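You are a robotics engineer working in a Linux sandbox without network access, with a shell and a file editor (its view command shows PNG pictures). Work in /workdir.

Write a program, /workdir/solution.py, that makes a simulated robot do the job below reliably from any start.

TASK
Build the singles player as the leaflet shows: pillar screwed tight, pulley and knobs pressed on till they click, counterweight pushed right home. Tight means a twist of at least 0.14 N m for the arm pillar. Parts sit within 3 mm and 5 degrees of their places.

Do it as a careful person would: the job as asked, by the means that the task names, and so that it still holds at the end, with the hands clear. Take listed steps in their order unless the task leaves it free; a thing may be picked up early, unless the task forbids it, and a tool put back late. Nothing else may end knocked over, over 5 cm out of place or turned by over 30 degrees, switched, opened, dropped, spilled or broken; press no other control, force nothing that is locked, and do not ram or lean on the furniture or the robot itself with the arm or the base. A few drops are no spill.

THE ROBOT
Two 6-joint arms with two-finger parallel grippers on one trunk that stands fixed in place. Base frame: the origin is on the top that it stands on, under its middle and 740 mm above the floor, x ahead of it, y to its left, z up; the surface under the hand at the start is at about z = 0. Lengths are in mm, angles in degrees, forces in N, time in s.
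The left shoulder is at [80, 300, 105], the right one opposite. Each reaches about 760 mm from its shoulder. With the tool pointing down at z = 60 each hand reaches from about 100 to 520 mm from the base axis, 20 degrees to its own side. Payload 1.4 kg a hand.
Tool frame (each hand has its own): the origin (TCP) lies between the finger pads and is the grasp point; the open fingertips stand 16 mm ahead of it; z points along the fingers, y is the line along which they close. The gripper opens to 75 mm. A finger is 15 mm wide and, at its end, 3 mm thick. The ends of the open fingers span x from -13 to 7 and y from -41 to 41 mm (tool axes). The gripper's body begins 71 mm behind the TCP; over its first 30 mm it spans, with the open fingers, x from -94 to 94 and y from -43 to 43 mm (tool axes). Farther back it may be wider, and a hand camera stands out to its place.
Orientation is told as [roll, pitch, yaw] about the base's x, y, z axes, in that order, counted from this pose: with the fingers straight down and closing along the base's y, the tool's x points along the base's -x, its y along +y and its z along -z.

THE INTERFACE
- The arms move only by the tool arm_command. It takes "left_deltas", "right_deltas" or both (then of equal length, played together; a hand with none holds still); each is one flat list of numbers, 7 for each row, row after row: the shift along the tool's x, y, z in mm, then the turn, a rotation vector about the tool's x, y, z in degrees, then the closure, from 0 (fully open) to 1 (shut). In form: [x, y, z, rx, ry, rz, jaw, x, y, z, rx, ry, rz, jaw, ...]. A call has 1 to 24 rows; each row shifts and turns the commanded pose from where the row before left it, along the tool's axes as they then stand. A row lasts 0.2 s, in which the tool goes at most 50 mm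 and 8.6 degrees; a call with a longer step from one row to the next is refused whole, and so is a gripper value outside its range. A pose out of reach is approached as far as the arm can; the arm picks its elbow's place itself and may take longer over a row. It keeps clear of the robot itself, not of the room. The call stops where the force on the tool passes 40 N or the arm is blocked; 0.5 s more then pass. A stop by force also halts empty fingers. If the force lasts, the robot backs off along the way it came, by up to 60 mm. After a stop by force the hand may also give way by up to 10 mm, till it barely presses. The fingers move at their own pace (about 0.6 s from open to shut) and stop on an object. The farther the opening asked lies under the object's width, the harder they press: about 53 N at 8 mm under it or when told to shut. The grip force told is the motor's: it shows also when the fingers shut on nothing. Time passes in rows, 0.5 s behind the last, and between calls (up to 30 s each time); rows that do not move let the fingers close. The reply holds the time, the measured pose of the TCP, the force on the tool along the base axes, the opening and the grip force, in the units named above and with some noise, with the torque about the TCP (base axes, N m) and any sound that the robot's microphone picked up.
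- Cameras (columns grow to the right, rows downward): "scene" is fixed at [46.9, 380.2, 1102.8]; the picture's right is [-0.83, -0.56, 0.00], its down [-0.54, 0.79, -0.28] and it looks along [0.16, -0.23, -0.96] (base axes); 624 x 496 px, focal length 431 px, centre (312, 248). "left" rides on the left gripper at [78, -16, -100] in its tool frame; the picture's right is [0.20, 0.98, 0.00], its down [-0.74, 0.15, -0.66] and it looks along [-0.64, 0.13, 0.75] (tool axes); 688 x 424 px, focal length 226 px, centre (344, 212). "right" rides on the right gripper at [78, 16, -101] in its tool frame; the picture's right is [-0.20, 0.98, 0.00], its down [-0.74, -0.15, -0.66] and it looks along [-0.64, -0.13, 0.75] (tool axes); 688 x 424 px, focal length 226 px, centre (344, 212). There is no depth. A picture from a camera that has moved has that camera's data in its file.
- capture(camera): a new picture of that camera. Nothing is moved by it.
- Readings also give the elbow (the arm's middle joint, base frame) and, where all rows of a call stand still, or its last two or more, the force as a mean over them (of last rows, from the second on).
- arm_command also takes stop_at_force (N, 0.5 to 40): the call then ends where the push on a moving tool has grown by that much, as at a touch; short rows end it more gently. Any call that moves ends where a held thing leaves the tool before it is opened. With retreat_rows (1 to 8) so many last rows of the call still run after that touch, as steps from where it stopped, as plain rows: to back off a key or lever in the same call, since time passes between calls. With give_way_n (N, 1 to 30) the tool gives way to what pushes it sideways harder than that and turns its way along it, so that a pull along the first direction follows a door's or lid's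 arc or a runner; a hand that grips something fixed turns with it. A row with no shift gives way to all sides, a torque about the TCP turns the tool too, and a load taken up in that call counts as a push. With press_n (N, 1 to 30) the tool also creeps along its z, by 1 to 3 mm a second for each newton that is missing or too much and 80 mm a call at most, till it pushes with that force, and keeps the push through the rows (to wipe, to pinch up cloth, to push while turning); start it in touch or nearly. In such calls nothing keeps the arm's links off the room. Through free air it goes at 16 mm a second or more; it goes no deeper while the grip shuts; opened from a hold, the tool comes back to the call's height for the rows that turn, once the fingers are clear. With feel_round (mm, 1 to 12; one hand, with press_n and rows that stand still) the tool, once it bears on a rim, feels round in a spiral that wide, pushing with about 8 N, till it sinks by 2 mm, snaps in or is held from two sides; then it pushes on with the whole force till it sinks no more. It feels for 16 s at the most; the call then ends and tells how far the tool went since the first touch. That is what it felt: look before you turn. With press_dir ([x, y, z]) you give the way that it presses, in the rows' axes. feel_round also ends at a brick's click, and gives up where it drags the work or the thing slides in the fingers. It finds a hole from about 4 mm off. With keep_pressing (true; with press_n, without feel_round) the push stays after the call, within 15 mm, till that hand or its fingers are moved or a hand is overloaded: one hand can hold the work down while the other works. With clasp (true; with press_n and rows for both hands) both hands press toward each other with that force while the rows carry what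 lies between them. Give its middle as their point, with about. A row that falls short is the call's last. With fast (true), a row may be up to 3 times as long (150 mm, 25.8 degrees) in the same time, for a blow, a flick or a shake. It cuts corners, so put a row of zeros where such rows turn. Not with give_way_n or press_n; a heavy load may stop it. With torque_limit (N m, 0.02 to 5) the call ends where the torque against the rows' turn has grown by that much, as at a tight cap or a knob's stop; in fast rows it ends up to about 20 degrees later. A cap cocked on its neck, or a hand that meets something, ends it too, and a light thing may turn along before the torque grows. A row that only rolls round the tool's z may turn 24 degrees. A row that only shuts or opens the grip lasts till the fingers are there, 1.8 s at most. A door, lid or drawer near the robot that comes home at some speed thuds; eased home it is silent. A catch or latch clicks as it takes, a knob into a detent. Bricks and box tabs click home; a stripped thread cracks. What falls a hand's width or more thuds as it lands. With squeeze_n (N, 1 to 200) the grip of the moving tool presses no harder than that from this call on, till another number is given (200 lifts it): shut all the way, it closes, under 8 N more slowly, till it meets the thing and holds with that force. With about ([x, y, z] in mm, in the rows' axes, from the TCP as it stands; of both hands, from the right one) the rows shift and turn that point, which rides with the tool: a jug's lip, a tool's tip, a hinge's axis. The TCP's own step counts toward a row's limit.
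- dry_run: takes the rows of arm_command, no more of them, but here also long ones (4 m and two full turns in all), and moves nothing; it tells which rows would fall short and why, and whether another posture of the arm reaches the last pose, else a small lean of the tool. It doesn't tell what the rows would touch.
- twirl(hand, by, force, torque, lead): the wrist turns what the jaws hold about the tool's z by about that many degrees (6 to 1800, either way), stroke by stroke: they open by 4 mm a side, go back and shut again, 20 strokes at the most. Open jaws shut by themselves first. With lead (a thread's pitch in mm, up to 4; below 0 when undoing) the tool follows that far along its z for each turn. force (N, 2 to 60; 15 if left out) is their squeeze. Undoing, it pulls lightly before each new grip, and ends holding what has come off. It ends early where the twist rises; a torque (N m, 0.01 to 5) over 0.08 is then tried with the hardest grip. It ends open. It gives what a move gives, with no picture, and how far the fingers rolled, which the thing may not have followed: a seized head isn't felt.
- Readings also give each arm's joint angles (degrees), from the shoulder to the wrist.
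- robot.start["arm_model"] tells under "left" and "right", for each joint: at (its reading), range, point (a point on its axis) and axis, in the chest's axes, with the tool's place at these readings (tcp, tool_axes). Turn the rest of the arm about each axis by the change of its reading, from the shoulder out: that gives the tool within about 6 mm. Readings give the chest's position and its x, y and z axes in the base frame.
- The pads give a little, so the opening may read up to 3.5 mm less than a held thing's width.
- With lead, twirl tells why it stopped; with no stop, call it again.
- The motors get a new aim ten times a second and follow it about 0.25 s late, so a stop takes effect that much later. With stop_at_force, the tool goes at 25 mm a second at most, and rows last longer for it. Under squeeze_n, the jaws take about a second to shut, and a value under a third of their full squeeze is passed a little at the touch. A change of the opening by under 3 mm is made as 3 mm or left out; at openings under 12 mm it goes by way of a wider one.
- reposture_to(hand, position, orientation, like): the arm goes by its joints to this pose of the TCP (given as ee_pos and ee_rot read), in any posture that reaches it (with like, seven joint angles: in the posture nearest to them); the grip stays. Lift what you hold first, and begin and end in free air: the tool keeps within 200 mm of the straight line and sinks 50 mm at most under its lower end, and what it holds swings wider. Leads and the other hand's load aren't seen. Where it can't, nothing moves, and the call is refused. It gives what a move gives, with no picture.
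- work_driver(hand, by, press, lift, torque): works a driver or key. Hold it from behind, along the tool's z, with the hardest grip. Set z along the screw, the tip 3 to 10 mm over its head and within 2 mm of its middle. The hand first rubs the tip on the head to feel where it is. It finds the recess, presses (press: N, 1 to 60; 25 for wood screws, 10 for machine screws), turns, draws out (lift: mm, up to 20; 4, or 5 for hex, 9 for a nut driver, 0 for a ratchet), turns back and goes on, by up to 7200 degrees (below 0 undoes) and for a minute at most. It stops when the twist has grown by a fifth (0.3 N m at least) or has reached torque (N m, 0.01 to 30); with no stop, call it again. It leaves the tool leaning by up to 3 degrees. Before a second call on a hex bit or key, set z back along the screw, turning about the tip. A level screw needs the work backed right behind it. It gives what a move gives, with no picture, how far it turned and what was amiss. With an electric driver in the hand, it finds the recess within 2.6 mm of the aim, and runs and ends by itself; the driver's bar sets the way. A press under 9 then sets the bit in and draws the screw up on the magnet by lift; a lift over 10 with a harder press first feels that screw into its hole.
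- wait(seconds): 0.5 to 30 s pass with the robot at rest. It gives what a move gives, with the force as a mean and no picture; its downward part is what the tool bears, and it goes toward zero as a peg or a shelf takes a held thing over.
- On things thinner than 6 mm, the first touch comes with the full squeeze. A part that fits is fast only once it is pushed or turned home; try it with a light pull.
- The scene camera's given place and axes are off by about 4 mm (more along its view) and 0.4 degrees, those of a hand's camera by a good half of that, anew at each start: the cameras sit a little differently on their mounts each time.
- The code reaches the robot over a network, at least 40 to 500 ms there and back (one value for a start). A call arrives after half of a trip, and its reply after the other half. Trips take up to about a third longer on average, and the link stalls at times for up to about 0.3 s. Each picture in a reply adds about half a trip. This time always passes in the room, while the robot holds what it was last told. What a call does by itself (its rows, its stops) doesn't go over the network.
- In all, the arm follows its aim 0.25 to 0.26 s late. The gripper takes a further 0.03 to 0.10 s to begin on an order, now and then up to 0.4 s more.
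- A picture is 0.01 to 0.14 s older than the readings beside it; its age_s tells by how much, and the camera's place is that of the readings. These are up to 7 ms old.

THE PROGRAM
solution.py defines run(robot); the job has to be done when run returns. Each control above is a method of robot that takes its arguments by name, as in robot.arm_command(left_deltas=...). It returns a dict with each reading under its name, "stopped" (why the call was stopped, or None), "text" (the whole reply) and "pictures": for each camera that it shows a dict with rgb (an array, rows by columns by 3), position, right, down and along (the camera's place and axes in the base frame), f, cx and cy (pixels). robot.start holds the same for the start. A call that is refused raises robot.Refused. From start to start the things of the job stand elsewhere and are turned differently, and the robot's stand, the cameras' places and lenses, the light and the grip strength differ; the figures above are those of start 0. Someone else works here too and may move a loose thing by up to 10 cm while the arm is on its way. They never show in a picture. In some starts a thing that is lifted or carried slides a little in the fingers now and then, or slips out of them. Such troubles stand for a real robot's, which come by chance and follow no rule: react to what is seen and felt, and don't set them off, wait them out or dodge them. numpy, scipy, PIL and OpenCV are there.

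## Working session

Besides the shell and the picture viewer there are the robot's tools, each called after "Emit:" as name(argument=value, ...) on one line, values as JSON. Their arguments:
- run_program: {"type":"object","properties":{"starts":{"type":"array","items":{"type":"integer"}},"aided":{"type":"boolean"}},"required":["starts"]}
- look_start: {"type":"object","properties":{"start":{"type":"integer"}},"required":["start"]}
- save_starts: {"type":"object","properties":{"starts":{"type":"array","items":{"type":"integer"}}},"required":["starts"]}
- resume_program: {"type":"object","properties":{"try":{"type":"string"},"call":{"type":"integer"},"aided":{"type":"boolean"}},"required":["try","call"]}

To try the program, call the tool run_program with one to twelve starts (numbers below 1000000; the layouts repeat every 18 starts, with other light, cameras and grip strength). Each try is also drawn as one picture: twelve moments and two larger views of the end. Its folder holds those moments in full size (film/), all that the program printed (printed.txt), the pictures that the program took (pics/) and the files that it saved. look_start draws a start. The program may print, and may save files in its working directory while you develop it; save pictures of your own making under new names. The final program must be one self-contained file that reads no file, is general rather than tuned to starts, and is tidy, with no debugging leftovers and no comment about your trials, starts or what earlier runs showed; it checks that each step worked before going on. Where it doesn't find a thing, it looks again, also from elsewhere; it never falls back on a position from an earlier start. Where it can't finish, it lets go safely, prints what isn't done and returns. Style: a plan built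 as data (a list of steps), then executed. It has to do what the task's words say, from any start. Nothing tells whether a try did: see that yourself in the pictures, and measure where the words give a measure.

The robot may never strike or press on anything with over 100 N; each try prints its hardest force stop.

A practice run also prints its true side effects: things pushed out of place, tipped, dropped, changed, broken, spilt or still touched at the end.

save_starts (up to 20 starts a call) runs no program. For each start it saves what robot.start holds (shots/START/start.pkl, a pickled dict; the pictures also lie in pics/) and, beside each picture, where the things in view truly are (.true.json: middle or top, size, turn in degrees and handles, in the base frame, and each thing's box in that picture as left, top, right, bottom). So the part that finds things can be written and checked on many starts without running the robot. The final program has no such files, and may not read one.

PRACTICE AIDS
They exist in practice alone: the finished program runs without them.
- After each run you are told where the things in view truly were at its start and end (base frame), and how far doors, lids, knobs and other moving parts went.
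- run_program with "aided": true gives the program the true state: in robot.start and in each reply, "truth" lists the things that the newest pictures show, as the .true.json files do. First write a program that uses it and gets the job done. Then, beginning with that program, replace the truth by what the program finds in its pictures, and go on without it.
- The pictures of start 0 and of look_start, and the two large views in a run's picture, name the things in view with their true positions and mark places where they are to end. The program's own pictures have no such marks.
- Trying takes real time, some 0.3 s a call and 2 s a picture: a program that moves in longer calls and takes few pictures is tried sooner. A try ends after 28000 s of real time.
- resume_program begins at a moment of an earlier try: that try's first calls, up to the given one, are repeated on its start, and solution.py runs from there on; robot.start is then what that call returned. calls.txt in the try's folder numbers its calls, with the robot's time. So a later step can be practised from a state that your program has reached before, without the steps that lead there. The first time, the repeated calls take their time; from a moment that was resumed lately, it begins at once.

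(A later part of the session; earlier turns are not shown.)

```bash
cd /workdir; cat src/c_sight.py src/d_arm.py
```

```text
# ---------------------------------------------------------------- pictures and model fitting

COARSE = (7, 5, 3.5, 2.3, 1.5, 1, .7, .6)       # how far off, in pixels, an edge is looked for, round by round
FINE = COARSE[2:]
SUPPORT = attrgetter('support')

# Colours as log(red / green), log(blue / green) and log(brightness / the mat's), with how far each strays.
COLOURS = {'table': ((.14, -.32, .1), (.055, .075, .28)),
           'blue': ((-.17, .17, 0), (.035, .035, .35)),
           'brown': ((.33, -.26, -.45), (.06, .08, .3)),
           'white': ((.02, -.04, .55), (.04, .06, .2)),
           'grey': ((-.01, 0, .05), (.05, .07, .28)),
           'black': ((-.02, .04, -1.1), (.07, .1, .4)),
           'red': ((1.05, -.07, -.25), (.25, .12, .35)),
           'orange': ((.65, -.58, -.1), (.12, .14, .35)),
           'yellow': ((.2, -1.15, -.2), (.12, .33, .55)),
           'cream': ((.06, -.22, .38), (.03, .05, .17))}
NAMES = list(COLOURS)
MISTAKEN = {('grey', 'white'): 1, ('grey', 'cream'): .5, ('grey', 'black'): .2, ('cream', 'white'): .9,
            ('cream', 'grey'): .3, ('black', 'grey'): .2, ('red', 'orange'): .3, ('orange', 'red'): .3}   # true, seen
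LIKENESS = np.array([[MISTAKEN.get((true, seen), true == seen) for true in NAMES] for seen in NAMES], np.float32)


class Camera:
    """One of the robot's cameras; the mat's blue in its first pictures sets its white balance."""

    def __init__(self, robot, name):
        self.robot, self.name = robot, name
        self.blues = [np.tile((-.15, .14, 4.9), (20, 1))]

    def capture(self):
        picture = self.robot.capture(camera=self.name)['pictures'][self.name]
        return View(picture, self.colour_names(picture['rgb']))

    def colour_names(self, rgb):
        """The nearest of COLOURS for each pixel."""
        smooth = cv2.GaussianBlur(rgb.astype(np.float32), (0, 0), .6) + 4
        r, g, b = np.log(smooth).transpose(2, 0, 1)
        tones = np.dstack([r - g, b - g, np.log(smooth.mean(2))])
        if len(self.blues) < 12:
            some = tones[::6, ::6].reshape(-1, 3)
            self.blues.append(some[(abs(some - self.blues[0][0]) < (.11, .11, .5)).all(1)])
        tones -= np.float32(np.median(np.vstack(self.blues), axis=0) - COLOURS['blue'][0])
        misses = [np.square(norm((tones - np.float32(mean)) / np.float32(stray))) + 2 * np.log(stray).sum()
                  for mean, stray in COLOURS.values()]
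        return np.where(smooth.min(2) > 224, NAMES.index('white'), np.argmin(misses, axis=0)).astype(np.uint8)


def camera_pose(picture):
    T = shift(*picture['position'])
    T[:3, :3] = Rotation.from_matrix(np.c_[picture['right'], picture['down'], picture['along']]).as_matrix()
    return T


class View:
    """A picture with its camera's pose and the parts of the robot that screen it."""

    def __init__(self, picture, names):
        self.rgb, self.names, self.T = picture['rgb'], names, camera_pose(picture)
        self.lab = cv2.cvtColor(self.rgb.astype(np.float32) / 255, cv2.COLOR_RGB2Lab)
        self.focal, self.centre = picture['f'], np.array([picture['cx'], picture['cy']]) - .5
        self.size = np.array(self.rgb.shape[1::-1])
        self.screens = []

    @property
    def eye(self):
        return self.T[:3, 3]

    def pixels(self, points):
        p = unmove(self.T, points)
        return self.centre + self.focal * p[..., :2] / np.maximum(p[..., 2:], 1e-3)

    def rays(self, pixels):
        flat = (pixels - self.centre) / self.focal
        return np.concatenate([flat, np.ones_like(flat[..., :1])], -1) @ self.T[:3, :3].T

    def sees(self, points, screens=(), own=()):
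        pixels = self.pixels(points)
        seen = np.flatnonzero(((pixels > 3) & (pixels < self.size - 4)).all(1))
        for solids, grow in ((own, 0), ([*self.screens, *screens], 1.3)):
            for solid in self.in_line(solids, points[seen]):
                seen = seen[~solid.hides(self.eye, points[seen], grow)]
        return np.bincount(seen, minlength=len(points)) > 0

    def in_line(self, solids, points):
        """Those solids that may lie between the eye and the points."""
        if not len(solids) or not len(points):
            return []
        to = np.array([solid.centre for solid in solids]) - self.eye
        middle = points.mean(0)
        ray = middle - self.eye
        share = np.clip(to @ ray / (ray @ ray), 0, 1)
        near = norm(to - share[:, None] * ray) < norm(points - middle).max() + 2 + np.array([s.radius for s in solids])
        return itertools.compress(solids, near)

    def evidence(self, colour, against, stride):
        """Far points behind a grid of pixels, with +1 where the colour shows and -1 where it plainly doesn't."""
        v, u = np.mgrid[stride // 2:self.size[1]:stride, stride // 2:self.size[0]:stride].reshape(2, -1)
        names = self.names[v, u]
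        votes = 1. * (names == NAMES.index(colour)) - np.isin(names, [NAMES.index(name) for name in against])
        far = self.eye + 3000 * self.rays(np.c_[u, v])
        on_table = TABLE.hides(self.eye, far) | (colour == 'white')
        keep = (votes != 0) & on_table & self.sees(self.eye + (far - self.eye) * .3)
        return far[keep], votes[keep]

    def contrast(self, solids, screens):
        """How much more the solids' colours show inside their outline than round it; None if they are out of sight."""
        dots = dots_of(solids)
        corners = self.pixels(dots)
        low, high = np.clip([corners.min(0) - 9, corners.max(0) + 9], 0, self.size - 1).astype(int)
        stride = int(np.sqrt(np.prod(high - low)) / 45) + 1
        v, u = np.mgrid[low[1]:high[1]:stride, low[0]:high[0]:stride].reshape(2, -1)
        rays, likeness = unit(self.rays(np.c_[u, v])), LIKENESS[self.names[v, u]]
        near, far = self.eye + rays * norm(dots.mean(0) - self.eye), self.eye + 3000 * rays
        inside, close, around = (np.array([solid.hides(self.eye, far, grow) for solid in solids]) for grow in (-1, 2, 7))
        own = np.array([likeness[:, NAMES.index(solid.colour)] for solid in solids])
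        shown = inside.any(0) & self.sees(near, screens)
        beside = around.any(0) & ~close.any(0) & self.sees(near)
        if shown.sum() < max(8, .3 * inside.any(0).sum()) or beside.sum() < 8:
            return None
        return (own * inside).max(0)[shown].mean() - (own * around).max(0)[beside].mean()

    def steps(self, pixels, along, across, reach):
        """Where the colour steps, looking across an edge from each pixel, and how much each step counts."""
        offsets = np.arange(-reach - 1, reach + 1.01, .5)
        grid = pixels[:, None] + offsets[:, None] * across[:, None]
        colours = sum(cv2.remap(self.lab, np.float32(grid + side * along[:, None]), None, cv2.INTER_CUBIC,
                                borderMode=cv2.BORDER_REPLICATE) for side in (-1, 0, 1)) / 3
        slope = norm((colours[:, 2:] - colours[:, :-2]) * (1, 1.5, 1.5))
        before, here, after = slope[:, :-2], slope[:, 1:-1], slope[:, 2:]
        peak = (here >= before) & (here > after) & (here > 1.5)
        where = offsets[2:-2] + peak * .25 * (before - after) / np.minimum(before - 2 * here + after, -1e-6)
        return where, peak * here ** 2.5 / (here ** 2 + 36)


@dataclass
class Fit:
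    pose: np.ndarray
    support: float      # the share of the model's visible edges that the pictures show
    count: int          # how many points of its edges were in view
    info: np.ndarray    # how firmly the pictures fix the pose


def fit(views, solids, X, spread, about=None, rounds=COARSE, screens=(), swell=1e-4):
    """Moves a model from the pose X till its edges lie on those in the pictures.

    `spread` tells how far it may shift and turn along the axes of the frame `about`,
    and `swell` by what share the thing may look larger or smaller than its model.
    """
    about = shift(*move(X, solids[0].middle)) if about is None else about
    prior, total, change = np.diag(1 / np.square([*spread, swell])), np.zeros(7), np.zeros(7)
    for blur in rounds:
        found, model = [], placed(solids, X)
        for view in views:
            points, ways = (np.vstack(a) for a in zip(*(solid.edges(view.eye) for solid in model)))
            seen = view.sees(points, screens, model)
            if seen.sum() < 5:
                continue
            points, pixels = points[seen], view.pixels(points[seen])
            along = unit(view.pixels(points + .1 * ways[seen]) - pixels)
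            across = np.c_[-along[:, 1], along[:, 0]]
            p = unmove(view.T, points)
            pull = np.c_[across, -(across * p[:, :2]).sum(1) / p[:, 2]] * view.focal / p[:, 2:]
            pull = pull @ view.T[:3, :3].T
            growth = (pull * (points - move(X, solids[0].middle))).sum(1)
            pull = pull @ about[:3, :3]
            found.append((np.c_[pull, np.radians(np.cross(unmove(about, points), pull)), growth],
                          *view.steps(pixels, along, across, np.ceil(2.5 * blur))))
        if not found:
            return Fit(X, 0., 0, np.zeros((6, 6)))
        J, where, worth = (np.vstack(a) for a in zip(*found))
        change[:6] = 0
        for _ in range(4):
            weights = worth * np.exp(-.5 * np.square((where - (J @ change)[:, None]) / blur))
            mass = weights.sum(1)
            sure = mass / (mass + .5)
            weighted = J.T * sure / (4 * blur ** 2)
            misses = (weights * where).sum(1) / (mass + 1e-9)
            change = np.linalg.solve(weighted @ J + prior, weighted @ misses - prior @ total)
        total[:6] += change[:6]
        X = about @ twist(change[:6]) @ inv(about) @ X
    return Fit(X, sure.mean(), len(sure), (weighted @ J)[:6, :6])


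def best_of(score, start, spread, rounds=9, tries=50):
    """Where the score is highest, by a shrinking random search."""
    random = np.random.default_rng(0)
    best, spread = np.array([start], float), np.array(spread, float)
    for _ in range(rounds):
        guesses = np.vstack([best, best.mean(0) + spread * random.normal(size=(tries, len(spread)))])
        best = guesses[np.argsort([-score(guess) for guess in guesses])[:8]]
        spread = .4 * spread + .6 * best.std(0)
    return best[0]


# ---------------------------------------------------------------- the arms

LOW = np.array([-148., -88, 22, -88, 2, -118])
HIGH = np.array([173., 118, 175, 88, 178, 118])
PLAY = np.array([.3, .7, .47, .34, .35, .4])       # how far friction lets each joint trail its command
STIFFNESS = np.array([80., 80, 80, 10, 10, 10])    # of the joints, in N m a radian
# How an arm differs from its readings: joint offsets, the sag of three joints, the shift and tilt of its foot.
USUAL_ERRORS = np.array([0, 0, .2, 0, 0, 0, .43, .13, .45, 0, 0, 0, -.1, -.7])
ERROR_SPREAD = np.array([1, 1, 1, 4, 3, 3, .2, .25, .3, 15, 10, 5, .5, .6])
PARKED = np.array([-50., -25, 100, 75, 90, 0])
FLEX = .2           # mm a newton that the arm bends without its readings telling
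OPEN = 75.
GRIPPER = shift(-44, 0, -166.3) @ ry(180)

FINGER = np.array([(7.5, 0, 15.5), (-4, 0, 15.5), (-18, 0, 0), (-45, 0, -36), (-60, 0, -65), (8, 0, -65),
                   (7.5, 3, 15.5), (-4, 3, 15.5), (7.5, 7.6, -10), (8, 25, -55), (8, 25, -70), (-60, 25, -65)])
FINGERS = [Solid(FINGER * (1, side, 1)) for side in (1, -1)]
HAND = [Box((-94, -50, -105), (10, 50, -68), step=50), Box((-82, -38, -205), (-6, 38, -105), step=50)]
CAMERA_BODY = np.array([(x, y, z) for x in (62, 94) for y in (-33, 1) for z in (-84, -120)]
                       + [(0, y, z) for y in (-10, 10) for z in (-118, -145)])
LINKS = [rod(50, -105, 45), Box((-36, -40, 30), (36, 40, 300), step=50),
         Solid([(x, y, z) for y in (-42, 42) for x, z in ((-38, -36), (-38, 96), (40, -36), (280, 25), (280, 96))]),
         Solid([(x, y, z) for y in (-42, 42)
                for x, z in ((-40, -105), (-40, 30), (40, 30), (90, -36), (90, -110))])]

# Edges of the left gripper's two fingers that its camera sees, as from the finger's inner face.
FINGER_EDGES = {-1: [((6.8, -2.1, 14.7), (6, -7.1, -11.2)), ((6, -7.1, -11.2), (7.2, -24.5, -55.5)),
                     ((7.8, -24.7, -62.3), (8, -4.8, -62.3)), ((-3.1, .9, 13.6), (-21.1, .7, -10.3)),
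                     ((-21.1, .7, -10.3), (-40.3, .7, -52.6))],
                1: [((6.7, 2.5, 14.7), (5.9, 7.7, -10)), ((5.9, 7.7, -10), (7.3, 23.4, -53.3)),
                    ((6.6, -.7, 14.1), (7.4, 2.6, -54.2)), ((-18.7, .5, .6), (-43.1, .5, -33.8)),
                    ((7.8, -29.9, -64.2), (7.8, 22.1, -64.1))]}


class Wires(Solid):
    """Lines that show in a picture but screen nothing."""

    def hides(self, eye, points, grow=0.):
        return np.zeros(len(points), bool)


def fingers(width):
    return [finger.moved(shift(y=side * width / 2)) for finger, side in zip(FINGERS, (1, -1))]


def read_pose(position, orientation):
    return shift(*position) @ rz(orientation[2]) @ ry(orientation[1]) @ rx(orientation[0]) @ ry(180)


class Arm:
    """One arm: its kinematics as read and as calibrated, and moves that allow for its soft joints."""

    def __init__(self, robot, name):
        self.robot, self.name, self.side = robot, name, 1 if name == 'left' else -1
        self.camera, self.camera_body = Camera(robot, name), Solid(CAMERA_BODY * (1, self.side, 1))
        self.errors = USUAL_ERRORS
        self.droop = np.zeros(6)        # the middle of each joint's play
        self.strain = np.zeros(6)       # how far the command leads each joint for the sake of a push
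        self.jaw, self.heard = OPEN, ''
        self.take(robot.start)
        self.aim, self.home = self.frames(self.q)[-1], self.q
        self.rated_mount = self.mount = inv(self.aim) @ camera_pose(robot.start['pictures'][name])

    # Kinematics

    def frames(self, q):
        """The links' poses and the tool's, going by the readings alone."""
        foot = shift(60, 300 * self.side, 105) @ rz(-self.side * q[0])
        upper = foot @ shift(20) @ ry(q[1])
        fore = upper @ shift(z=264) @ ry(q[2] - 90)
        wrist = fore @ shift(245, 0, 60) @ ry(q[3] - 90)
        tool = wrist @ shift(z=-74) @ rx(self.side * (q[4] - 90)) @ rz(self.side * q[5]) @ GRIPPER
        return foot, upper, fore, wrist, tool

    def joints(self, T):
        """The inverse of frames; beyond the arm's length the elbow is straight."""
        T = T @ inv(GRIPPER)
        wrist = T[:3, 3] - (60, 300 * self.side, 105)
        azimuth = heading(wrist)
        M = rz(-azimuth) @ T
        pitch = np.arctan2(M[0, 2], M[2, 2])
        angles = self.elbow(norm(wrist[:2]) - 20 + 74 * np.sin(pitch), wrist[2] + 74 * np.cos(pitch))
        return np.array([-self.side * azimuth, *angles, np.degrees(pitch) - sum(angles) + 180,
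                         90 - self.side * np.degrees(np.arcsin(M[1, 2])), self.side * heading(M[1, 1::-1])])

    @staticmethod
    def elbow(out, up):
        """The shoulder's and the elbow's angle that put the forearm's end there."""
        fore = np.hypot(245, 60)
        cosine = np.clip((out ** 2 + up ** 2 - 264 ** 2 - fore ** 2) / (2 * 264 * fore), -1, 1)
        bend = np.arccos(cosine)
        return np.degrees([np.arctan2(out, up) - np.arctan2(fore * np.sin(bend), 264 + fore * cosine),
                           bend + np.arctan2(60, 245)])

    def offsets(self, q, errors):
        """How far the joints truly stand from their readings."""
        upper, fore, hand = np.radians(np.cumsum(q[1:4]) - (0, 90, 180))
        wrist = -1.04 * np.sin(hand)
        elbow = .1 * wrist + .44 * np.cos(fore) + .11 * np.sin(fore)
        return errors[:6] + np.r_[0, errors[6:9] * (elbow + .8 * np.sin(upper), elbow, wrist), 0, 0]

    def footing(self, errors):
        return shift(60, 300 * self.side) @ twist(np.r_[errors[9:], 0]) @ shift(-60, -300 * self.side)

    def tool(self, q=None, errors=None):
        """Where the tool truly is."""
        q, errors = self.q if q is None else q, self.errors if errors is None else errors
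        return self.footing(errors) @ self.frames(q + self.offsets(q, errors))[-1]

    def solve(self, T, spare=1.5):
        """The readings at which the tool truly is at T, or None if that is too near a joint's limit."""
        true = self.joints(inv(self.footing(self.errors)) @ T)
        q = true - self.offsets(true - self.errors[:6], self.errors)
        return q if (q > LOW + spare).all() and (q < HIGH - spare).all() else None

    def body(self, q=None, width=None):
        """The solids of the hand, and those of the links."""
        q = self.q if q is None else q
        *links, tool = self.footing(self.errors) @ self.frames(q + self.offsets(q, self.errors))
        hand = placed([*fingers(self.width if width is None else width), *HAND, self.camera_body], tool)
        return hand, [link.moved(T) for link, T in zip(LINKS, links)]

    # Commands

    def take(self, reply):
        self.q = self.joints(read_pose(reply[self.name + '_ee_pos'], reply[self.name + '_ee_rot']))
        self.width, self.force = reply[self.name + '_width'], np.array(reply[self.name + '_force'])
        self.torque = np.array(reply[self.name + '_torque'])
        self.stopped, self.text = reply['stopped'], reply['text']
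        self.heard += self.text

    def resign(self):
        """Gives up the commanded pose for the one that was reached, as the robot does after a stop."""
        self.aim, self.strain = self.frames(self.q)[-1], np.zeros(6)

    def send(self, aims, **options):
        """Commands these poses of the tool, in the readings' terms, one a row."""
        rows = []
        for aim in aims:
            step = untwist(inv(self.aim) @ aim)
            for left in range(int(max(norm(step[:3]) / 49, norm(step[3:]) / 8.4)) + 1, 0, -1):
                step = untwist(inv(self.aim) @ aim) / left
                rows.append([*step, 1 - self.jaw / OPEN])
                self.aim = self.aim @ twist(step)
        for i in range(0, len(rows), 24):
            self.take(self.robot.arm_command(**{self.name + '_deltas': np.ravel(rows[i:i + 24]).tolist()}, **options))
            if self.stopped or 'out of reach' in self.text:
                self.resign() if self.stopped else self.recentre()
                return False
        return True

    def allows(self, path, last):
        """Whether the robot, which keeps well clear of itself, would go through the path's last postures."""
        picks = np.unique(np.linspace(0, len(path) - 1, 20).round().astype(int))
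        aims = [self.aim, *(self.frames(path[i])[-1] for i in picks)]
        rows = [[*untwist(inv(a) @ b), 1 - self.jaw / OPEN] for a, b in zip(aims, aims[1:])]
        try:
            text = self.robot.dry_run(**{self.name + '_deltas': np.ravel(rows).tolist()})['text']
        except self.robot.Refused:
            return True
        short = re.search(r'short: row ([\d, ]+)', text)
        return not short or picks[int(re.findall(r'\d+', short[1])[-1]) - 1] < len(path) - last

    def cramped(self, q):
        """Whether the hand comes near the arm's own foot or the mast."""
        hand, links = self.body(q, OPEN)
        return Obstacles(links[:2] + STAND[:3]).room(hand, 36, 36) < 36

    def drive(self, path, strain=None, **options):
        """Takes the joints along a path, leading each by its play and, in touch, by the strain that it is to bear."""
        lead, at = np.clip(self.joints(self.aim) - self.q + self.droop - self.strain, -PLAY, PLAY) - self.droop, self.q
        self.strain = np.zeros(6) if strain is None else strain
        way, run, aims = np.zeros(6), np.zeros(6), []
        for q in path:
            moving = abs(q - at) > .04
            now = np.where(moving, np.sign(q - at), way)
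            run = np.where(now == way, run, 0) + moving * abs(q - at)
            lead = np.where(moving, now * PLAY - self.droop, lead)
            way, at = now, np.where(moving, q, at)
            aims.append(self.frames(np.clip(at + lead + self.strain, LOW + .2, HIGH - .2))[-1])
        done = self.send(aims, **options)
        if done and strain is None:
            self.droop += .4 * (run > .8) * (self.q - self.joints(self.aim) + way * PLAY - self.droop)
        return done

    def nudge(self, goal):
        """A small correction, made with the joints that can make it most exactly."""
        now = self.tool()
        lead = self.joints(self.aim) - self.q + self.droop
        J = np.array([untwist(inv(now) @ self.tool(self.q + row)) for row in np.eye(6)]).T
        scale = np.array([1, 1, 1, .6, .6, .8])
        J, miss = J * scale[:, None], untwist(inv(now) @ goal) * scale
        best = None
        for used in itertools.product((0, 1), repeat=6):
            A = J * used
            change = np.linalg.solve(A.T @ A + .3 * np.eye(6), A.T @ miss)
            doubt = np.where(lead * np.sign(change) > .3 * PLAY, .1, .2)
            cost = np.square(miss - A @ change).sum() + np.square(A * doubt).sum()
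            if best is None or cost < best[0]:
                best = cost, change
        way = np.sign(best[1])
        lead = np.where(way == 0, np.clip(lead, -.5 * PLAY, .5 * PLAY), way * np.maximum(lead * way, .65 * PLAY))
        if not self.send([self.frames(np.clip(self.q + best[1] + lead - self.droop, LOW + .2, HIGH - .2))[-1]]):
            raise Trouble(f'the {self.name} arm was stopped')

    def straight(self, goal, start=None, step=20.):
        """The joints' path for a straight move, or None if it leaves the arm's reach."""
        start = self.tool() if start is None else start
        v = untwist(inv(start) @ goal)
        n = int(max(norm(v[:3]) / step, norm(v[3:]) / 5)) + 1
        path = [self.solve(start @ twist(v * t), .3) for t in np.r_[np.arange(1, n) / n, 1 - .2 / n, 1]]
        return None if any(q is None for q in path) else path

    def strain_for(self, force):
        """How far the command must lead each joint for the tool to push with that force."""
        levers = np.array([self.tool(self.q + row)[:3, 3] for row in np.eye(6)]) - self.tool()[:3, 3]
        return np.degrees(np.degrees(levers / 1000) @ force / STIFFNESS)

    def glide(self, goal, step=20., force=None):
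        """Moves the tool straight to the goal, pushing there with the force if one is given."""
        path = self.straight(goal, step=step)
        if path is None:
            raise Trouble(f'the {self.name} arm cannot reach there')
        if not self.drive(path, None if force is None else self.strain_for(force)) and force is None:
            raise Trouble(f'the {self.name} arm was stopped')

    def settle(self, goal, within):
        """Corrects the tool's pose in free air till it is within so many mm of the goal."""
        for _ in range(5):
            miss = untwist(inv(goal) @ self.tool())
            if norm(miss[:3]) < within and norm(miss[3:]) < 1.2:
                break
            self.nudge(goal)

    def creep(self, goal, way, until):
        """Steps along `way`, closely on the line to the goal, till that is `until` mm off. Tells if it got there."""
        stalls, was = 0, np.inf
        for _ in range(14):
            miss = (goal - self.tool())[:3, 3]
            short = miss @ way
            if short < until + .6:
                return True
            stalls, was = stalls + 1 if was - short < .3 else 0, short
            if stalls > 2:
                break
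            stride = 1.7 if norm(miss - short * way) < .8 else .7
            self.nudge(shift(*way * (stride - short)) @ goal)
        return False

    def push(self, goal, way, most, beyond=1.5):
        """Goes on along `way` till it is past the goal, hears a snap or pushes with `most`.

        The tool keeps the goal's orientation but follows whatever guides it sideways. Gives how far it stays short.
        """
        force, was = 0., None
        for _ in range(25):
            at = self.tool()[:3, 3]
            short = (goal[:3, 3] - at) @ way + FLEX * force
            if was is not None:
                force = max(0., force + .7 * (stride - was + short))
                if short < -beyond or force > most or self.stopped or self.snapped:
                    break
            stride, was = np.clip(short + 3, 5, 5 if was is None else 9), short
            self.glide(shift(*at + stride * way - goal[:3, 3]) @ goal, 4, force * way)
        return short

    @property
    def snapped(self):
        return bool(re.search(r'heard:.*(snap|click)', self.heard))

    def ease(self):
        """Ends a push where the tool stands."""
        self.drive([self.q] * 2, np.zeros(6))

    def recentre(self):
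        """Makes the present pose the commanded one, after a call that has moved the command by itself."""
        roll, pitch, yaw = Rotation.from_matrix((self.frames(self.q)[-1] @ ry(180))[:3, :3]).as_euler('xyz', degrees=True)
        self.resign()
        self.take(self.robot.reposture_to(hand=self.name, position=self.aim[:3, 3].tolist(), orientation=[roll, pitch, yaw]))

    def grip(self, width, **options):
        self.jaw = float(np.clip(width, 0, OPEN))
        self.send([self.aim], **options)

    # The hand's camera

    def look(self, beside):
        view = self.camera.capture()
        view.arm, view.q, view.width, view.beside = self, self.q, self.width, beside
        self.aim_view(view)
        return view

    def aim_view(self, view):
        hand, links = self.body(view.q, view.width)
        view.T, view.screens = self.tool(view.q) @ self.mount, hand[:-1] + links[:2] + view.beside

    def find_mount(self, views):
        """Measures how the camera sits on the hand, from the open fingers in its pictures."""
        lines = [(np.array(line) + (0, side * OPEN / 2, 0)) * (1, self.side, 1)
                 for side, edges in FINGER_EDGES.items() for line in edges]
        views = [copy.copy(view) for view in views]
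        for view in views:
            view.T, view.screens = self.rated_mount, []
        wires = [Wires(np.vstack(lines), lines=lines, step=2.5)]
        fits = [fit(views, wires, shift(x, y), (2.5, 2.5, 2.5, .2, .2, .2), self.rated_mount, FINE)
                for x in (-2.5, 2.5) for y in (-2, 2)]
        self.mount = inv(max(fits, key=SUPPORT).pose) @ self.rated_mount
```

```bash
cd /workdir; cat src/e_cell.py src/f_find.py
```

```text
# ---------------------------------------------------------------- the work cell: what stands where, and ways through it

FLAT = (12, 12, .01, .01, .01, 3)       # the spread for a thing that lies level at a known height
GROUND = ('table', 'blue')
Sighting = namedtuple('Sighting', 'view name pose weight support')


def joint_path(arm, stations, step, swing):
    """Joint angles from station to station, slowing down at each."""
    path = []
    for a, b in zip(stations, stations[1:]):
        points = np.array([arm.frames(a + (b - a) * t)[-1][:3, 3] for t in np.linspace(0, 1, 4)])
        n = int(max(norm(np.diff(points, axis=0)).sum() / step, norm(b - a) / swing)) + 2
        t = np.arange(1, n + 1) / n
        path += list(a + (b - a) * (t - .12 * np.sin(2 * np.pi * t))[:, None])
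    return path


def raised(arm, q, lift):
    """A posture like q with the hand higher; it draws in and tips outward as the joints demand."""
    foot, _, _, wrist, _ = arm.frames(q)
    out, _, up = unmove(foot, wrist[:3, 3]) + (-20, 0, lift)
    angles = arm.elbow(min(out, np.sqrt(max(500 ** 2 - up ** 2, 0))), up)
    return np.clip(np.r_[q[0], angles, q[1:4].sum() - angles.sum(), q[4:]], LOW + 2, HIGH - 2)


class Cell:
    def __init__(self, robot):
        self.robot = robot
        self.arms = [Arm(robot, 'left'), Arm(robot, 'right')]
        self.mat = self.plinth = self.leaflet = None
        self.loose = {}         # where the parts lie that are not built in
        self.built = []         # the steps that are done
        self.views = []         # the pictures that serve the calibration
        self.random = np.random.default_rng(0)

    def other(self, arm):
        return self.arms[arm is self.arms[0]]

    def assembly(self):
        return [solid for step in self.built for solid in placed(step.part.solids, self.plinth @ step.seat)]

    def fixtures(self):
        return [*placed(PLINTH, self.plinth), *self.assembly(), *placed(CRADLE, self.mat),
                *placed(LEAFLET, self.leaflet), *STAND]

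    def things(self, but=None):
        """The solids of all that stands on the mat and the table."""
        return self.fixtures() + [solid for part, X in self.loose.items() if part is not but
                                  for solid in placed(part.solids, X)]

    def on_mat(self, points):
        """How far inside the mat's edge these points lie."""
        beyond = abs(unmove(self.mat, points)[..., :2]) - MAT[0].posts[0]
        return MAT[0].rounded - norm(np.maximum(beyond, 0)) - np.minimum(beyond.max(-1), 0)

    def ground(self, points):
        """The height of what a thing would rest on, at or under these points."""
        spots = np.asarray(points) * (1, 1, 0)
        return np.select([PLINTH[0].moved(self.plinth).gap(spots + 30 * UP) < 0,
                          CRADLE[0].moved(self.mat).gap(spots + 10 * UP) < 0, self.on_mat(spots) > 0],
                         [PLINTH_TOP, CRADLE_BED, MAT_TOP])

    def laid(self, part, attitude, spot):
        """The part's pose if it rests in that attitude with its middle over the spot."""
        X = shift(*spot[:2] - part.middle(attitude)[:2]) @ attitude
        return shift(z=float(self.ground(part.middle(X))) - part.lowest(X)) @ X

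    def lies_flat(self, part, X, margin):
        """Whether the part keeps that far from the mat's edge."""
        inside = self.on_mat(dots_of(placed(part.solids, X)))
        return inside.min() > margin or inside.max() < -margin

    def obstacles(self, arm, but=None, parked=False):
        hand, links = self.other(arm).body(PARKED if parked else None)
        return Obstacles([TABLE, *placed(MAT, self.mat), *self.things(but), *hand, *links])

    def room(self, arm, q, obstacles, enough, load=(), width=None):
        """The least gap between the arm, with what it holds, and all else."""
        hand, links = arm.body(q, width)
        movers = hand + placed(load, arm.tool(q))
        least = obstacles.room(movers + links[1:], enough)
        return least if least < 0 else Obstacles(links[:2]).room(movers, least)

    def route(self, arm, goal, load=(), margin=14.):
        """Stations in joint space that lead to the goal clear of everything."""
        obstacles, ends = self.obstacles(arm), (arm.q, goal)
        spots = [arm.tool(q)[:3, 3] for q in ends]
        snug = [self.room(arm, q, obstacles, margin, load) - 1.5 for q in ends]

        def free(stations, margin):
            path = joint_path(arm, stations, 9, 2.5)
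            for i in np.argsort(np.arange(len(path)) % 5, kind='stable'):
                at = arm.tool(path[i])[:3, 3]
                need = min(margin, *(gap + max(0, norm(at - spot) - 35) / 4 for gap, spot in zip(snug, spots)))
                if self.room(arm, path[i], obstacles, need, load) < need:
                    return False
            return not any(arm.cramped(q) for q in path[::3]) or arm.allows(path, len(path) - 2)

        def arches():
            for lift in (0, 20, 45, 80, 130, 190):
                top = max(spot[2] for spot in spots) + lift
                for lifts in ((lift, lift), [top - spot[2] for spot in spots]):
                    yield [arm.q, *(raised(arm, q, up) for q, up in zip(ends, lifts) if up > 1), goal]

        def detours():
            for _ in range(60):
                first, last = (raised(arm, q, self.random.uniform(20, 200)) for q in ends)
                between = self.random.normal(np.r_[(first[0] + last[0]) / 2, PARKED[1:]], (15, 15, 20, 15, 20, 50))
                yield [arm.q, first, np.clip(between, LOW + 3, HIGH - 3), last, goal]

        for ways, share in ((arches, 1), (arches, .6), (detours, .6), (arches, .3), (detours, .3)):
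            for stations in ways():
                if free(stations, margin * share):
                    return stations
        raise Trouble(f'the {arm.name} arm finds no free way')

    def travel(self, arm, goal, load=(), margin=14.):
        if not arm.drive(joint_path(arm, self.route(arm, goal, load, margin), 36, 7)):
            raise Trouble(f'the {arm.name} arm was stopped on its way')

    def park(self, arm):
        if abs(arm.q - PARKED).max() > 3:
            self.travel(arm, PARKED)

    def look(self, arm):
        return arm.look(sum(self.other(arm).body(), []))

    def overview(self):
        view = Camera(self.robot, 'scene').capture()
        view.screens = [solid for arm in self.arms for solid in sum(arm.body(), [])]
        return view

    # Finding the big things

    def find_flat(self, views, solids, against, z, spread, turns):
        """Where a big thing of one colour lies, from the patch of that colour."""
        proofs = [(view.eye, *view.evidence(solids[0].colour, against, 7)) for view in views]
        spots = np.vstack([eye + (far - eye)[votes > 0] * ((z - eye[2]) / (far[votes > 0, 2:] - eye[2]))
                           for eye, far, votes in proofs])
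        if len(spots) < 20:
            raise Trouble(f'nothing {solids[0].colour} is in sight')

        def score(v):
            solid = solids[0].moved(shift(v[0], v[1], z) @ rz(v[2]))
            return sum(votes[solid.hides(eye, far)].sum() for eye, far, votes in proofs)

        x, y, yaw = max((best_of(score, (*np.median(spots, axis=0)[:2], yaw), spread) for yaw in turns), key=score)
        return shift(x, y, z) @ rz(yaw)

    def find_leaflet(self, views):
        proofs = [(view.eye, *view.evidence('white', GROUND + ('black',), 9)) for view in views]

        def pose(v):
            return levelled(self.mat, 0) @ shift(183 + np.clip(v[0], -25, 25), v[1]) @ rz(np.clip(v[2], -5, 5))

        def score(v):
            solid = LEAFLET[0].moved(pose(v))
            return sum(votes[solid.hides(eye, far)].sum() for eye, far, votes in proofs)

        self.leaflet = pose(best_of(score, (0, 0, 0), (5, 70, 1))) @ shift(-6)     # rather too near than too far

    def get_bearings(self):
        """Lifts the arms, looks about, and finds the mat, the plinth and the leaflet roughly."""
        for arm in self.arms:
            arm.drive(joint_path(arm, [arm.q, raised(arm, arm.q, 90), np.r_[arm.q[0], PARKED[1:]]], 36, 7))
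        for azimuth in (35, -5, PARKED[0]):
            for arm in self.arms:
                arm.drive(joint_path(arm, [arm.q, np.r_[azimuth, PARKED[1:]]], 36, 7))
                self.views.append(self.look(arm))
        views = [*self.views, self.overview()]
        self.mat = self.find_flat(views, MAT, ['table'], MAT_TOP, (25, 70, 4), (0,))
        self.plinth = self.find_flat(views, PLINTH, GROUND, PLINTH_TOP, (30, 30, 20), (0, 60, 120))
        self.find_leaflet(views)

    # Calibration

    def lookouts(self, arm):
        """Many postures that keep the hand high, each with its camera's pose."""
        found = []
        for q in self.random.uniform((-110, -45, 50, 25, 50, -112), (110, 45, 130, 85, 130, 112), (9000, 6)):
            tool = arm.tool(q)
            camera = tool @ arm.mount
            if 140 < tool[2, 3] < 300 and tool[2, 2] < -.65 and camera[2, 2] < -.45 and camera[2, 3] > 200:
                found.append((q, camera))
        return found

    @staticmethod
    def in_frame(camera, points):
        """Which points a hand's camera at that pose has in its picture, past the gripper."""
        p = unmove(camera, points)
        across, down = abs(p[..., 0]) / np.maximum(p[..., 2], 1), p[..., 1] / np.maximum(p[..., 2], 1)
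        return (across < 1.4) & (abs(down) < .86) & ((down < -.15) | (across > .9))

    def calibration_postures(self, arm, count):
        """Postures as unlike as can be that all show the plinth from nearby."""
        corners = move(self.plinth, [(x, y, 0) for x in (-125, 0, 125) for y in (-100, 0, 100)])
        rated = sorted(self.lookouts(arm), key=lambda pair: norm(pair[1][:3, 3] - self.plinth[:3, 3])
                       - 45 * self.in_frame(pair[1], corners).sum())
        obstacles = self.obstacles(arm, parked=True)
        pool = np.array(list(itertools.islice(
            (q for q, _ in rated if self.room(arm, q, obstacles, 45) >= 45), 150)))
        chosen = [pool[0]]
        while len(chosen) < count:
            apart = [norm((pool - q) / (1.5, 1, 1, 1, 1, 3)) for q in chosen]
            chosen.append(pool[np.argmax(np.min(apart, axis=0))])
        return sorted(chosen, key=lambda q: q[5])

    def sighting(self, view, name, rough):
        """The plinth's or the mat's pose in a picture's own frame, with the weight that it deserves."""
        solids, X = {'plinth': (PLINTH, self.plinth), 'mat': (MAT, self.mat)}[name]
        screens = placed(PLINTH[:1] * (name == 'mat'), self.plinth) + placed(LEAFLET, self.leaflet) + STAND
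        if rough:
            far, votes = view.evidence('brown', GROUND, 9)

            def tried(v, X=X):
                return view.T @ twist(np.r_[0, 0, 0, v[:3]]) @ inv(view.T) @ shift(*v[3:5]) @ X @ rz(v[5])

            usual = np.array([3, 3, 3, 12, 12, 4])
            X = tried(best_of(lambda v: votes[solids[0].moved(tried(v)).hides(view.eye, far)].sum()
                              - np.square(v / usual).sum(), 0 * usual, usual))
        spread = (12, 12, 12, 2, 2, 2) if rough else (5, 5, 5, 1, 1, 1)
        seen = fit([view], solids, X, spread, view.T, screens=screens)
        scatter = np.linalg.inv(seen.info + 1e-5 * np.eye(6)) + np.diag(np.repeat((.5, .15), 3) ** 2)
        return Sighting(view, name, inv(view.T) @ seen.pose, np.linalg.cholesky(np.linalg.inv(scatter)).T,
                        seen.support * (seen.count > 60))

    def adjust(self, sightings):
        """Finds the arms' errors and the plinth's and mat's places that explain the sightings best."""
        sightings = [seen for seen in sightings if seen.support > .45]
        if len({seen.view.arm for seen in sightings}) < 2:
            raise Trouble('the plinth was not seen well enough')

        def unpack(x):
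            return ({arm: x[14 * i:14 * i + 14] for i, arm in enumerate(self.arms)},
                    {'plinth': shift(*x[28:30], PLINTH_TOP) @ rz(x[30]), 'mat': shift(*x[31:33], MAT_TOP) @ rz(x[33])})

        def misses(x):
            errors, marks = unpack(x)
            out = [weight @ untwist(inv(view.arm.tool(view.q, errors[view.arm]) @ view.arm.mount)
                                    @ marks[name] @ inv(pose)) for view, name, pose, weight, _ in sightings]
            out = [miss / np.sqrt(1 + norm(miss) / 6) for miss in out]
            for arm in self.arms:
                drift = arm.tool(arm.home, errors[arm]) - arm.frames(arm.home)[-1]
                out += [(errors[arm] - USUAL_ERRORS) / ERROR_SPREAD, drift[:3, 3] / 4]
            return np.concatenate(out)

        start = np.concatenate([*(arm.errors for arm in self.arms),
                                *((X[0, 3], X[1, 3], heading(X[:, 0])) for X in (self.plinth, self.mat))])
        errors, marks = unpack(least_squares(misses, start, x_scale='jac', ftol=1e-4).x)
        self.plinth, self.mat = marks['plinth'], marks['mat']
        for arm in self.arms:
            arm.errors = errors[arm]
        for view in self.views:
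            view.arm.aim_view(view)

    def calibrate(self):
        for arm in self.arms:
            for q in self.calibration_postures(arm, 6):
                self.travel(arm, q, margin=40)
                self.views.append(self.look(arm))
            self.travel(arm, PARKED, margin=40)
        self.work_out_errors()

    def work_out_errors(self):
        for arm in self.arms:
            arm.find_mount([view for view in self.views if view.arm is arm])
        for view in self.views:
            view.arm.aim_view(view)
        either_way = []
        for self.plinth in (self.plinth, self.plinth @ rz(180)):
            either_way.append((self.plinth, [self.sighting(view, 'plinth', True) for view in self.views]))
        self.plinth, sightings = max(either_way, key=lambda way: sum(seen.support for seen in way[1]))
        self.adjust(sightings)
        self.mat = self.find_flat(self.views[::2], MAT, ['table'], MAT_TOP, (25, 70, 4), (0,))
        self.mat = fit(self.views[::2], MAT, self.mat, FLAT, screens=self.things()).pose
        self.find_leaflet(self.views)
        for _ in range(2):
            self.adjust([self.sighting(view, name, False) for view in self.views for name in ('plinth', 'mat')])


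# ---------------------------------------------------------------- finding the loose parts

SEARCH_ORDER = [PLATTER, TONE_ARM, HUB, ADAPTER, IDLER, BEARING, VOLUME_KNOB, SPEED_KNOB, PULLEY, REST, WEIGHT, PILLAR]
Pattern = namedtuple('Pattern', 'ways steps levels colours weights')
Find = namedtuple('Find', 'merit pose')
MERIT = attrgetter('merit')
PLAUSIBLE, SURE = .56, .77      # merits of a find


class Chart:
    """The colours that the pictures agree on, on a grid at two heights over the ground."""
    PITCH, LEVELS = 2.5, (4., 12.)

    def __init__(self, cell, views, spots):
        self.corner = spots.min(0)[:2] - 110
        counts = ((np.ptp(spots, axis=0)[:2] + 220) / self.PITCH).astype(int)
        flat = self.corner + self.PITCH * np.moveaxis(np.indices(counts), 0, -1)
        floor = np.dstack([flat, cell.ground(np.dstack([flat, 0 * flat[..., 0]]))])
        self.points = np.array([floor + level * UP for level in self.LEVELS])
        points, screens = self.points.reshape(-1, 3), cell.fixtures()
        votes = np.zeros((len(points), len(NAMES)), np.float32)
        on_table = (abs(points[:, 1] - cell.mat[1, 3]) < TABLE_END) & (points[:, 0] > -55)
        for view in views:
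            near = np.flatnonzero(on_table & (norm(points - view.eye) < 600))
            near = near[view.sees(points[near], screens)]
            u, v = view.pixels(points[near]).round().astype(int).T
            votes[near, view.names[v, u]] += np.square(300 / norm(points[near] - view.eye))
        self.shares = (votes @ LIKENESS / (votes.sum(1, keepdims=True) + .1)).reshape(*self.points.shape[:3], -1)

    def blank(self, solids):
        """Wipes out what these solids account for."""
        for solid in solids:
            near = norm(self.points - solid.centre) < solid.radius + 4
            near[near] = solid.gap(self.points[near]) < 4
            self.shares[near] = 0

    def pattern(self, part, attitude):
        """Points in the part, which count for it, and points round it, which count against it."""
        solids = placed(part.solids, shift(*-part.middle(attitude)[:2], -part.lowest(attitude)) @ attitude)
        reach = norm(dots_of(solids)[:, :2]).max() + 8
        grid = np.array(list(itertools.product(*[np.arange(-reach, reach, 2.)] * 2, self.LEVELS)))
        gaps = np.array([solid.gap(grid) for solid in solids])
        colours = np.array([NAMES.index(solid.colour) for solid in solids])[gaps.argmin(0)]
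        zones, present, rows = ((gaps.min(0) < -1, 1), (abs(gaps.min(0) - 5.5) < 2, -.7)), np.unique(colours), []
        for colour, (where, weight) in itertools.product(present, zones):
            points = np.random.default_rng(0).permutation(grid[where & (colours == colour)])[:80]
            rows += [(x, y, self.LEVELS.index(z), colour, weight / len(points) / len(present)) for x, y, z in points]
        rows = np.array(rows)
        turns = [rz(yaw) for yaw in part.yaws(attitude, 5 if part.folds else 15)]
        steps = np.array([np.round(rows[:, :2] @ T[:2, :2].T / self.PITCH) for T in turns]).astype(int)
        return Pattern([T @ attitude for T in turns], steps, *rows[:, 2:4].T.astype(int), rows[:, 4])

    def rough_match(self, pattern):
        """How well the pattern matches at each cell, on average over its turns."""
        reach, match = abs(pattern.steps).max(), 0
        for level, colour in set(zip(pattern.levels, pattern.colours)):
            own = (pattern.levels == level) & (pattern.colours == colour)
            kernel = np.zeros((2 * reach + 1,) * 2, np.float32)
            np.add.at(kernel, tuple(np.moveaxis(pattern.steps[:, own] + reach, -1, 0)), pattern.weights[own])
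            match += cv2.filter2D(self.shares[level, ..., colour], -1, kernel, borderType=cv2.BORDER_CONSTANT)
        return match / len(pattern.ways)

    def best_turns(self, pattern, cells):
        """The turns of the pattern that match best at any of these cells, as (score, attitude, spot)."""
        at = np.clip(cells[:, None] + pattern.steps[:, None], 0, np.array(self.shares.shape[1:3]) - 1)
        scores = self.shares[pattern.levels, at[..., 0], at[..., 1], pattern.colours] @ pattern.weights
        best = scores.max(1)
        tops = [k for k in np.argsort(-best) if best[k] >= max(best[k - 1], best[(k + 1) % len(best)])][:3]
        return [(best[k], pattern.ways[k], self.corner + self.PITCH * cells[scores[k].argmax()]) for k in tops]

    def guesses(self, part):
        """The likeliest places of the part, each as a list of the attitudes and spots to try there."""
        patterns = [self.pattern(part, attitude) for attitude in part.attitudes()]
        match = np.max([self.rough_match(pattern) for pattern in patterns], axis=0)
        peaks = np.argwhere((match == cv2.dilate(match, np.ones((11, 11)))) & (match > max(.02, .3 * match.max())))
        around, places = np.array(list(itertools.product(range(-3, 4), repeat=2))), []
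        for peak in sorted(peaks, key=lambda peak: -match[tuple(peak)])[:30]:
            options = [option for pattern in patterns for option in self.best_turns(pattern, peak + around)]
            top = max(score for score, _, _ in options)
            places.append((top, [(way, spot) for score, way, spot in options if score > .7 * top]))
        return [options for top, options in sorted(places, key=lambda place: -place[0]) if top > .1]


class Finder(Cell):
    def open_spots(self):
        """A grid over the table, where a part might lie."""
        spots = np.array(list(itertools.product(range(-50, 560, 30), range(-570, 571, 30), [0.])))
        spots += np.c_[0 * spots[:, 0], self.mat[1, 3] + 0 * spots[:, 0], 0 * spots[:, 0]]
        spots[:, 2] = self.ground(spots) + 10
        return spots[np.min([solid.gap(spots) for solid in self.fixtures()], axis=0) > 6]

    def clearness(self, arm, q, spots):
        """How well the arm's camera shows each spot from that posture, from 0 to 1."""
        camera = arm.tool(q) @ arm.mount
        rays = unmove(camera, spots)
        steep = (camera[2, 3] - spots[:, 2]) / norm(rays)
        worth = self.in_frame(camera, spots) * np.minimum(330 / norm(rays) * np.minimum(steep + .3, 1), 1) ** 3
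        seen = np.flatnonzero(worth > .1)
        for solid in [*placed(PLINTH[:1], self.plinth), *STAND[:3], *arm.body(q)[1][:2], self.other(arm).body(PARKED)[1][0]]:
            worth[seen] *= ~solid.hides(camera[:3, 3], spots[seen], 8)
        return worth

    def survey(self, spots, known=()):
        """Takes pictures till each spot has been seen well from two places, counting the known ones."""
        lack = 1.3 - sum(self.clearness(view.arm, view.q, spots) for view in known) * np.ones(len(spots))
        offers = [(arm, q, self.clearness(arm, q, spots)) for arm in self.arms for q, _ in self.lookouts(arm)]
        obstacles, chosen = {arm: self.obstacles(arm, parked=True) for arm in self.arms}, []
        while len(chosen) < 14:
            gains = [np.minimum(worth, np.maximum(lack, 0)) @ np.maximum(lack, 0) for _, _, worth in offers]
            if max(gains) < min(1.5, len(spots) / 20):
                break
            arm, q, worth = offers.pop(np.argmax(gains))
            if self.room(arm, q, obstacles[arm], 45) >= 45 and not arm.cramped(q):
                chosen.append((arm, q))
                lack -= worth
        views = []
        for arm in self.arms:
            for q in sorted((q for own, q in chosen if own is arm), key=lambda q: q[0]):
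                self.park(self.other(arm))
                self.travel(arm, q, margin=40)
                views.append(self.look(arm))
        return views

    def refind_plinth(self):
        """Finds the plinth after it has been moved."""
        was = self.plinth
        views = self.survey(move(was, [(x, y, 12) for x in range(-210, 211, 60) for y in range(-180, 181, 60)]))
        rough = self.find_flat(views, PLINTH, GROUND, PLINTH_TOP, (30, 30, 20), heading(was[:, 0]) + np.r_[-60, 0, 60])
        model = PLINTH + placed(self.assembly(), inv(was))
        self.plinth = max((fit(views, model, rough @ rz(yaw), FLAT) for yaw in (0, 180)), key=SUPPORT).pose

    def rated(self, views, part, seen, screens):
        """A fit's merit, by the part's edges and by its colours."""
        contrasts = [view.contrast(placed(part.solids, seen.pose), screens) for view in views]
        contrasts = [value for value in contrasts if value is not None]
        return .65 * seen.support + .35 * np.mean(contrasts) if contrasts and seen.count >= 40 else 0.

    def settled(self, views, part, attitude, spot, rounds):
        """The part's best fit near the spot, lying flat or leaning off the mat's edge."""
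        X, screens = self.laid(part, attitude, spot), self.things(part)
        middle, starts = part.middle(X), [(X, (6, 6, .5, .05, .05, 10))]
        over, radius = -self.on_mat(middle), part.width(0) / 2
        if part.folds and not self.lies_flat(part, X, 0):
            starts.append((X, (6, 6, 4, 3, 3, 10)))
        elif -5 < over < radius + 3:
            inward = heading([self.on_mat(middle + way) - self.on_mat(middle - way) for way in np.eye(3)[:2]])
            tip = rz(inward) @ ry(-np.degrees(np.arctan2(MAT_TOP, radius + max(over, 0)))) @ rz(-inward)
            Y = shift(*middle) @ tip @ shift(*-middle) @ X
            starts.append((shift(z=-part.lowest(Y)) @ Y, (6, 6, 2, 6, 6, 6)))
        fits = [fit(views, part.solids, Y, spread, rounds=rounds, screens=screens, swell=.02) for Y, spread in starts]
        seen = fits[np.argmax([f.support - .04 * leans for leans, f in enumerate(fits)])]
        sink = min(part.lowest(seen.pose) - np.array([0, part.lowest(X)]), key=abs)
        return Find(self.rated(views, part, seen, screens) - .03 * (X[2, 2] < .5), shift(z=-sink) @ seen.pose)

    def find(self, part, views, chart):
        """The best of the fits at the places that the chart suggests; the weight is first looked for in its cradle."""
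        best = Find(0., None)
        cradle = [(levelled(self.mat, 0) @ ry(90), move(self.mat, CRADLE[0].centre))]
        for place in [cradle] * (part is WEIGHT) + chart.guesses(part):
            middle = part.middle(self.laid(part, *place[0]))
            showing = [view for view in views if view.sees(middle[None], self.things())[0]]
            nearest = sorted(showing, key=lambda view: norm(view.eye - middle))[:4]
            best = max(best, *(self.settled(nearest, part, *guess, COARSE[2:6]) for guess in place), key=MERIT)
            if best.merit > (PLAUSIBLE if place is cradle else SURE):
                break
        return best

    def seek(self, parts, around=None, known=()):
        """Looks for these parts, the large ones first: round the given point, and then all over the table."""
        for reach in [160] * (around is not None) + [None] * 2:
            spots = self.open_spots()
            spots = spots[norm(spots - around * (1, 1, 0)) < reach] if reach else spots
            views, known = [*known, *self.survey(spots, known)], ()
            chart = Chart(self, views, spots)
            chart.blank([solid for part, X in self.loose.items() for solid in placed(part.solids, X)])
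            for part in sorted(parts, key=SEARCH_ORDER.index):
                merit, X = self.find(part, views, chart)
                if merit > PLAUSIBLE:
                    self.loose[part] = X
                    chart.blank(placed(part.solids, X))
            parts = [part for part in parts if part not in self.loose]
            if not parts:
                break

    def study(self, view, part):
        """Corrects a loose part's pose by a close picture."""
        X = self.loose[part]
        attitude, spot = untilted(X), part.middle(X)
        best = self.settled([view], part, attitude, spot, COARSE)
        for ways, wanted in (([attitude], 1 if part is REST else SURE), (part.attitudes(), SURE - .08)):
            if best.merit < wanted:
                best = max(best, *(self.settled([view], part, rz(yaw) @ way, spot, COARSE)
                                   for way in ways for yaw in part.yaws(way, 30)), key=MERIT)
        if best.merit < PLAUSIBLE:
            raise Astray(f'the {part.name} is not where it was')
        self.loose[part] = best.pose
```

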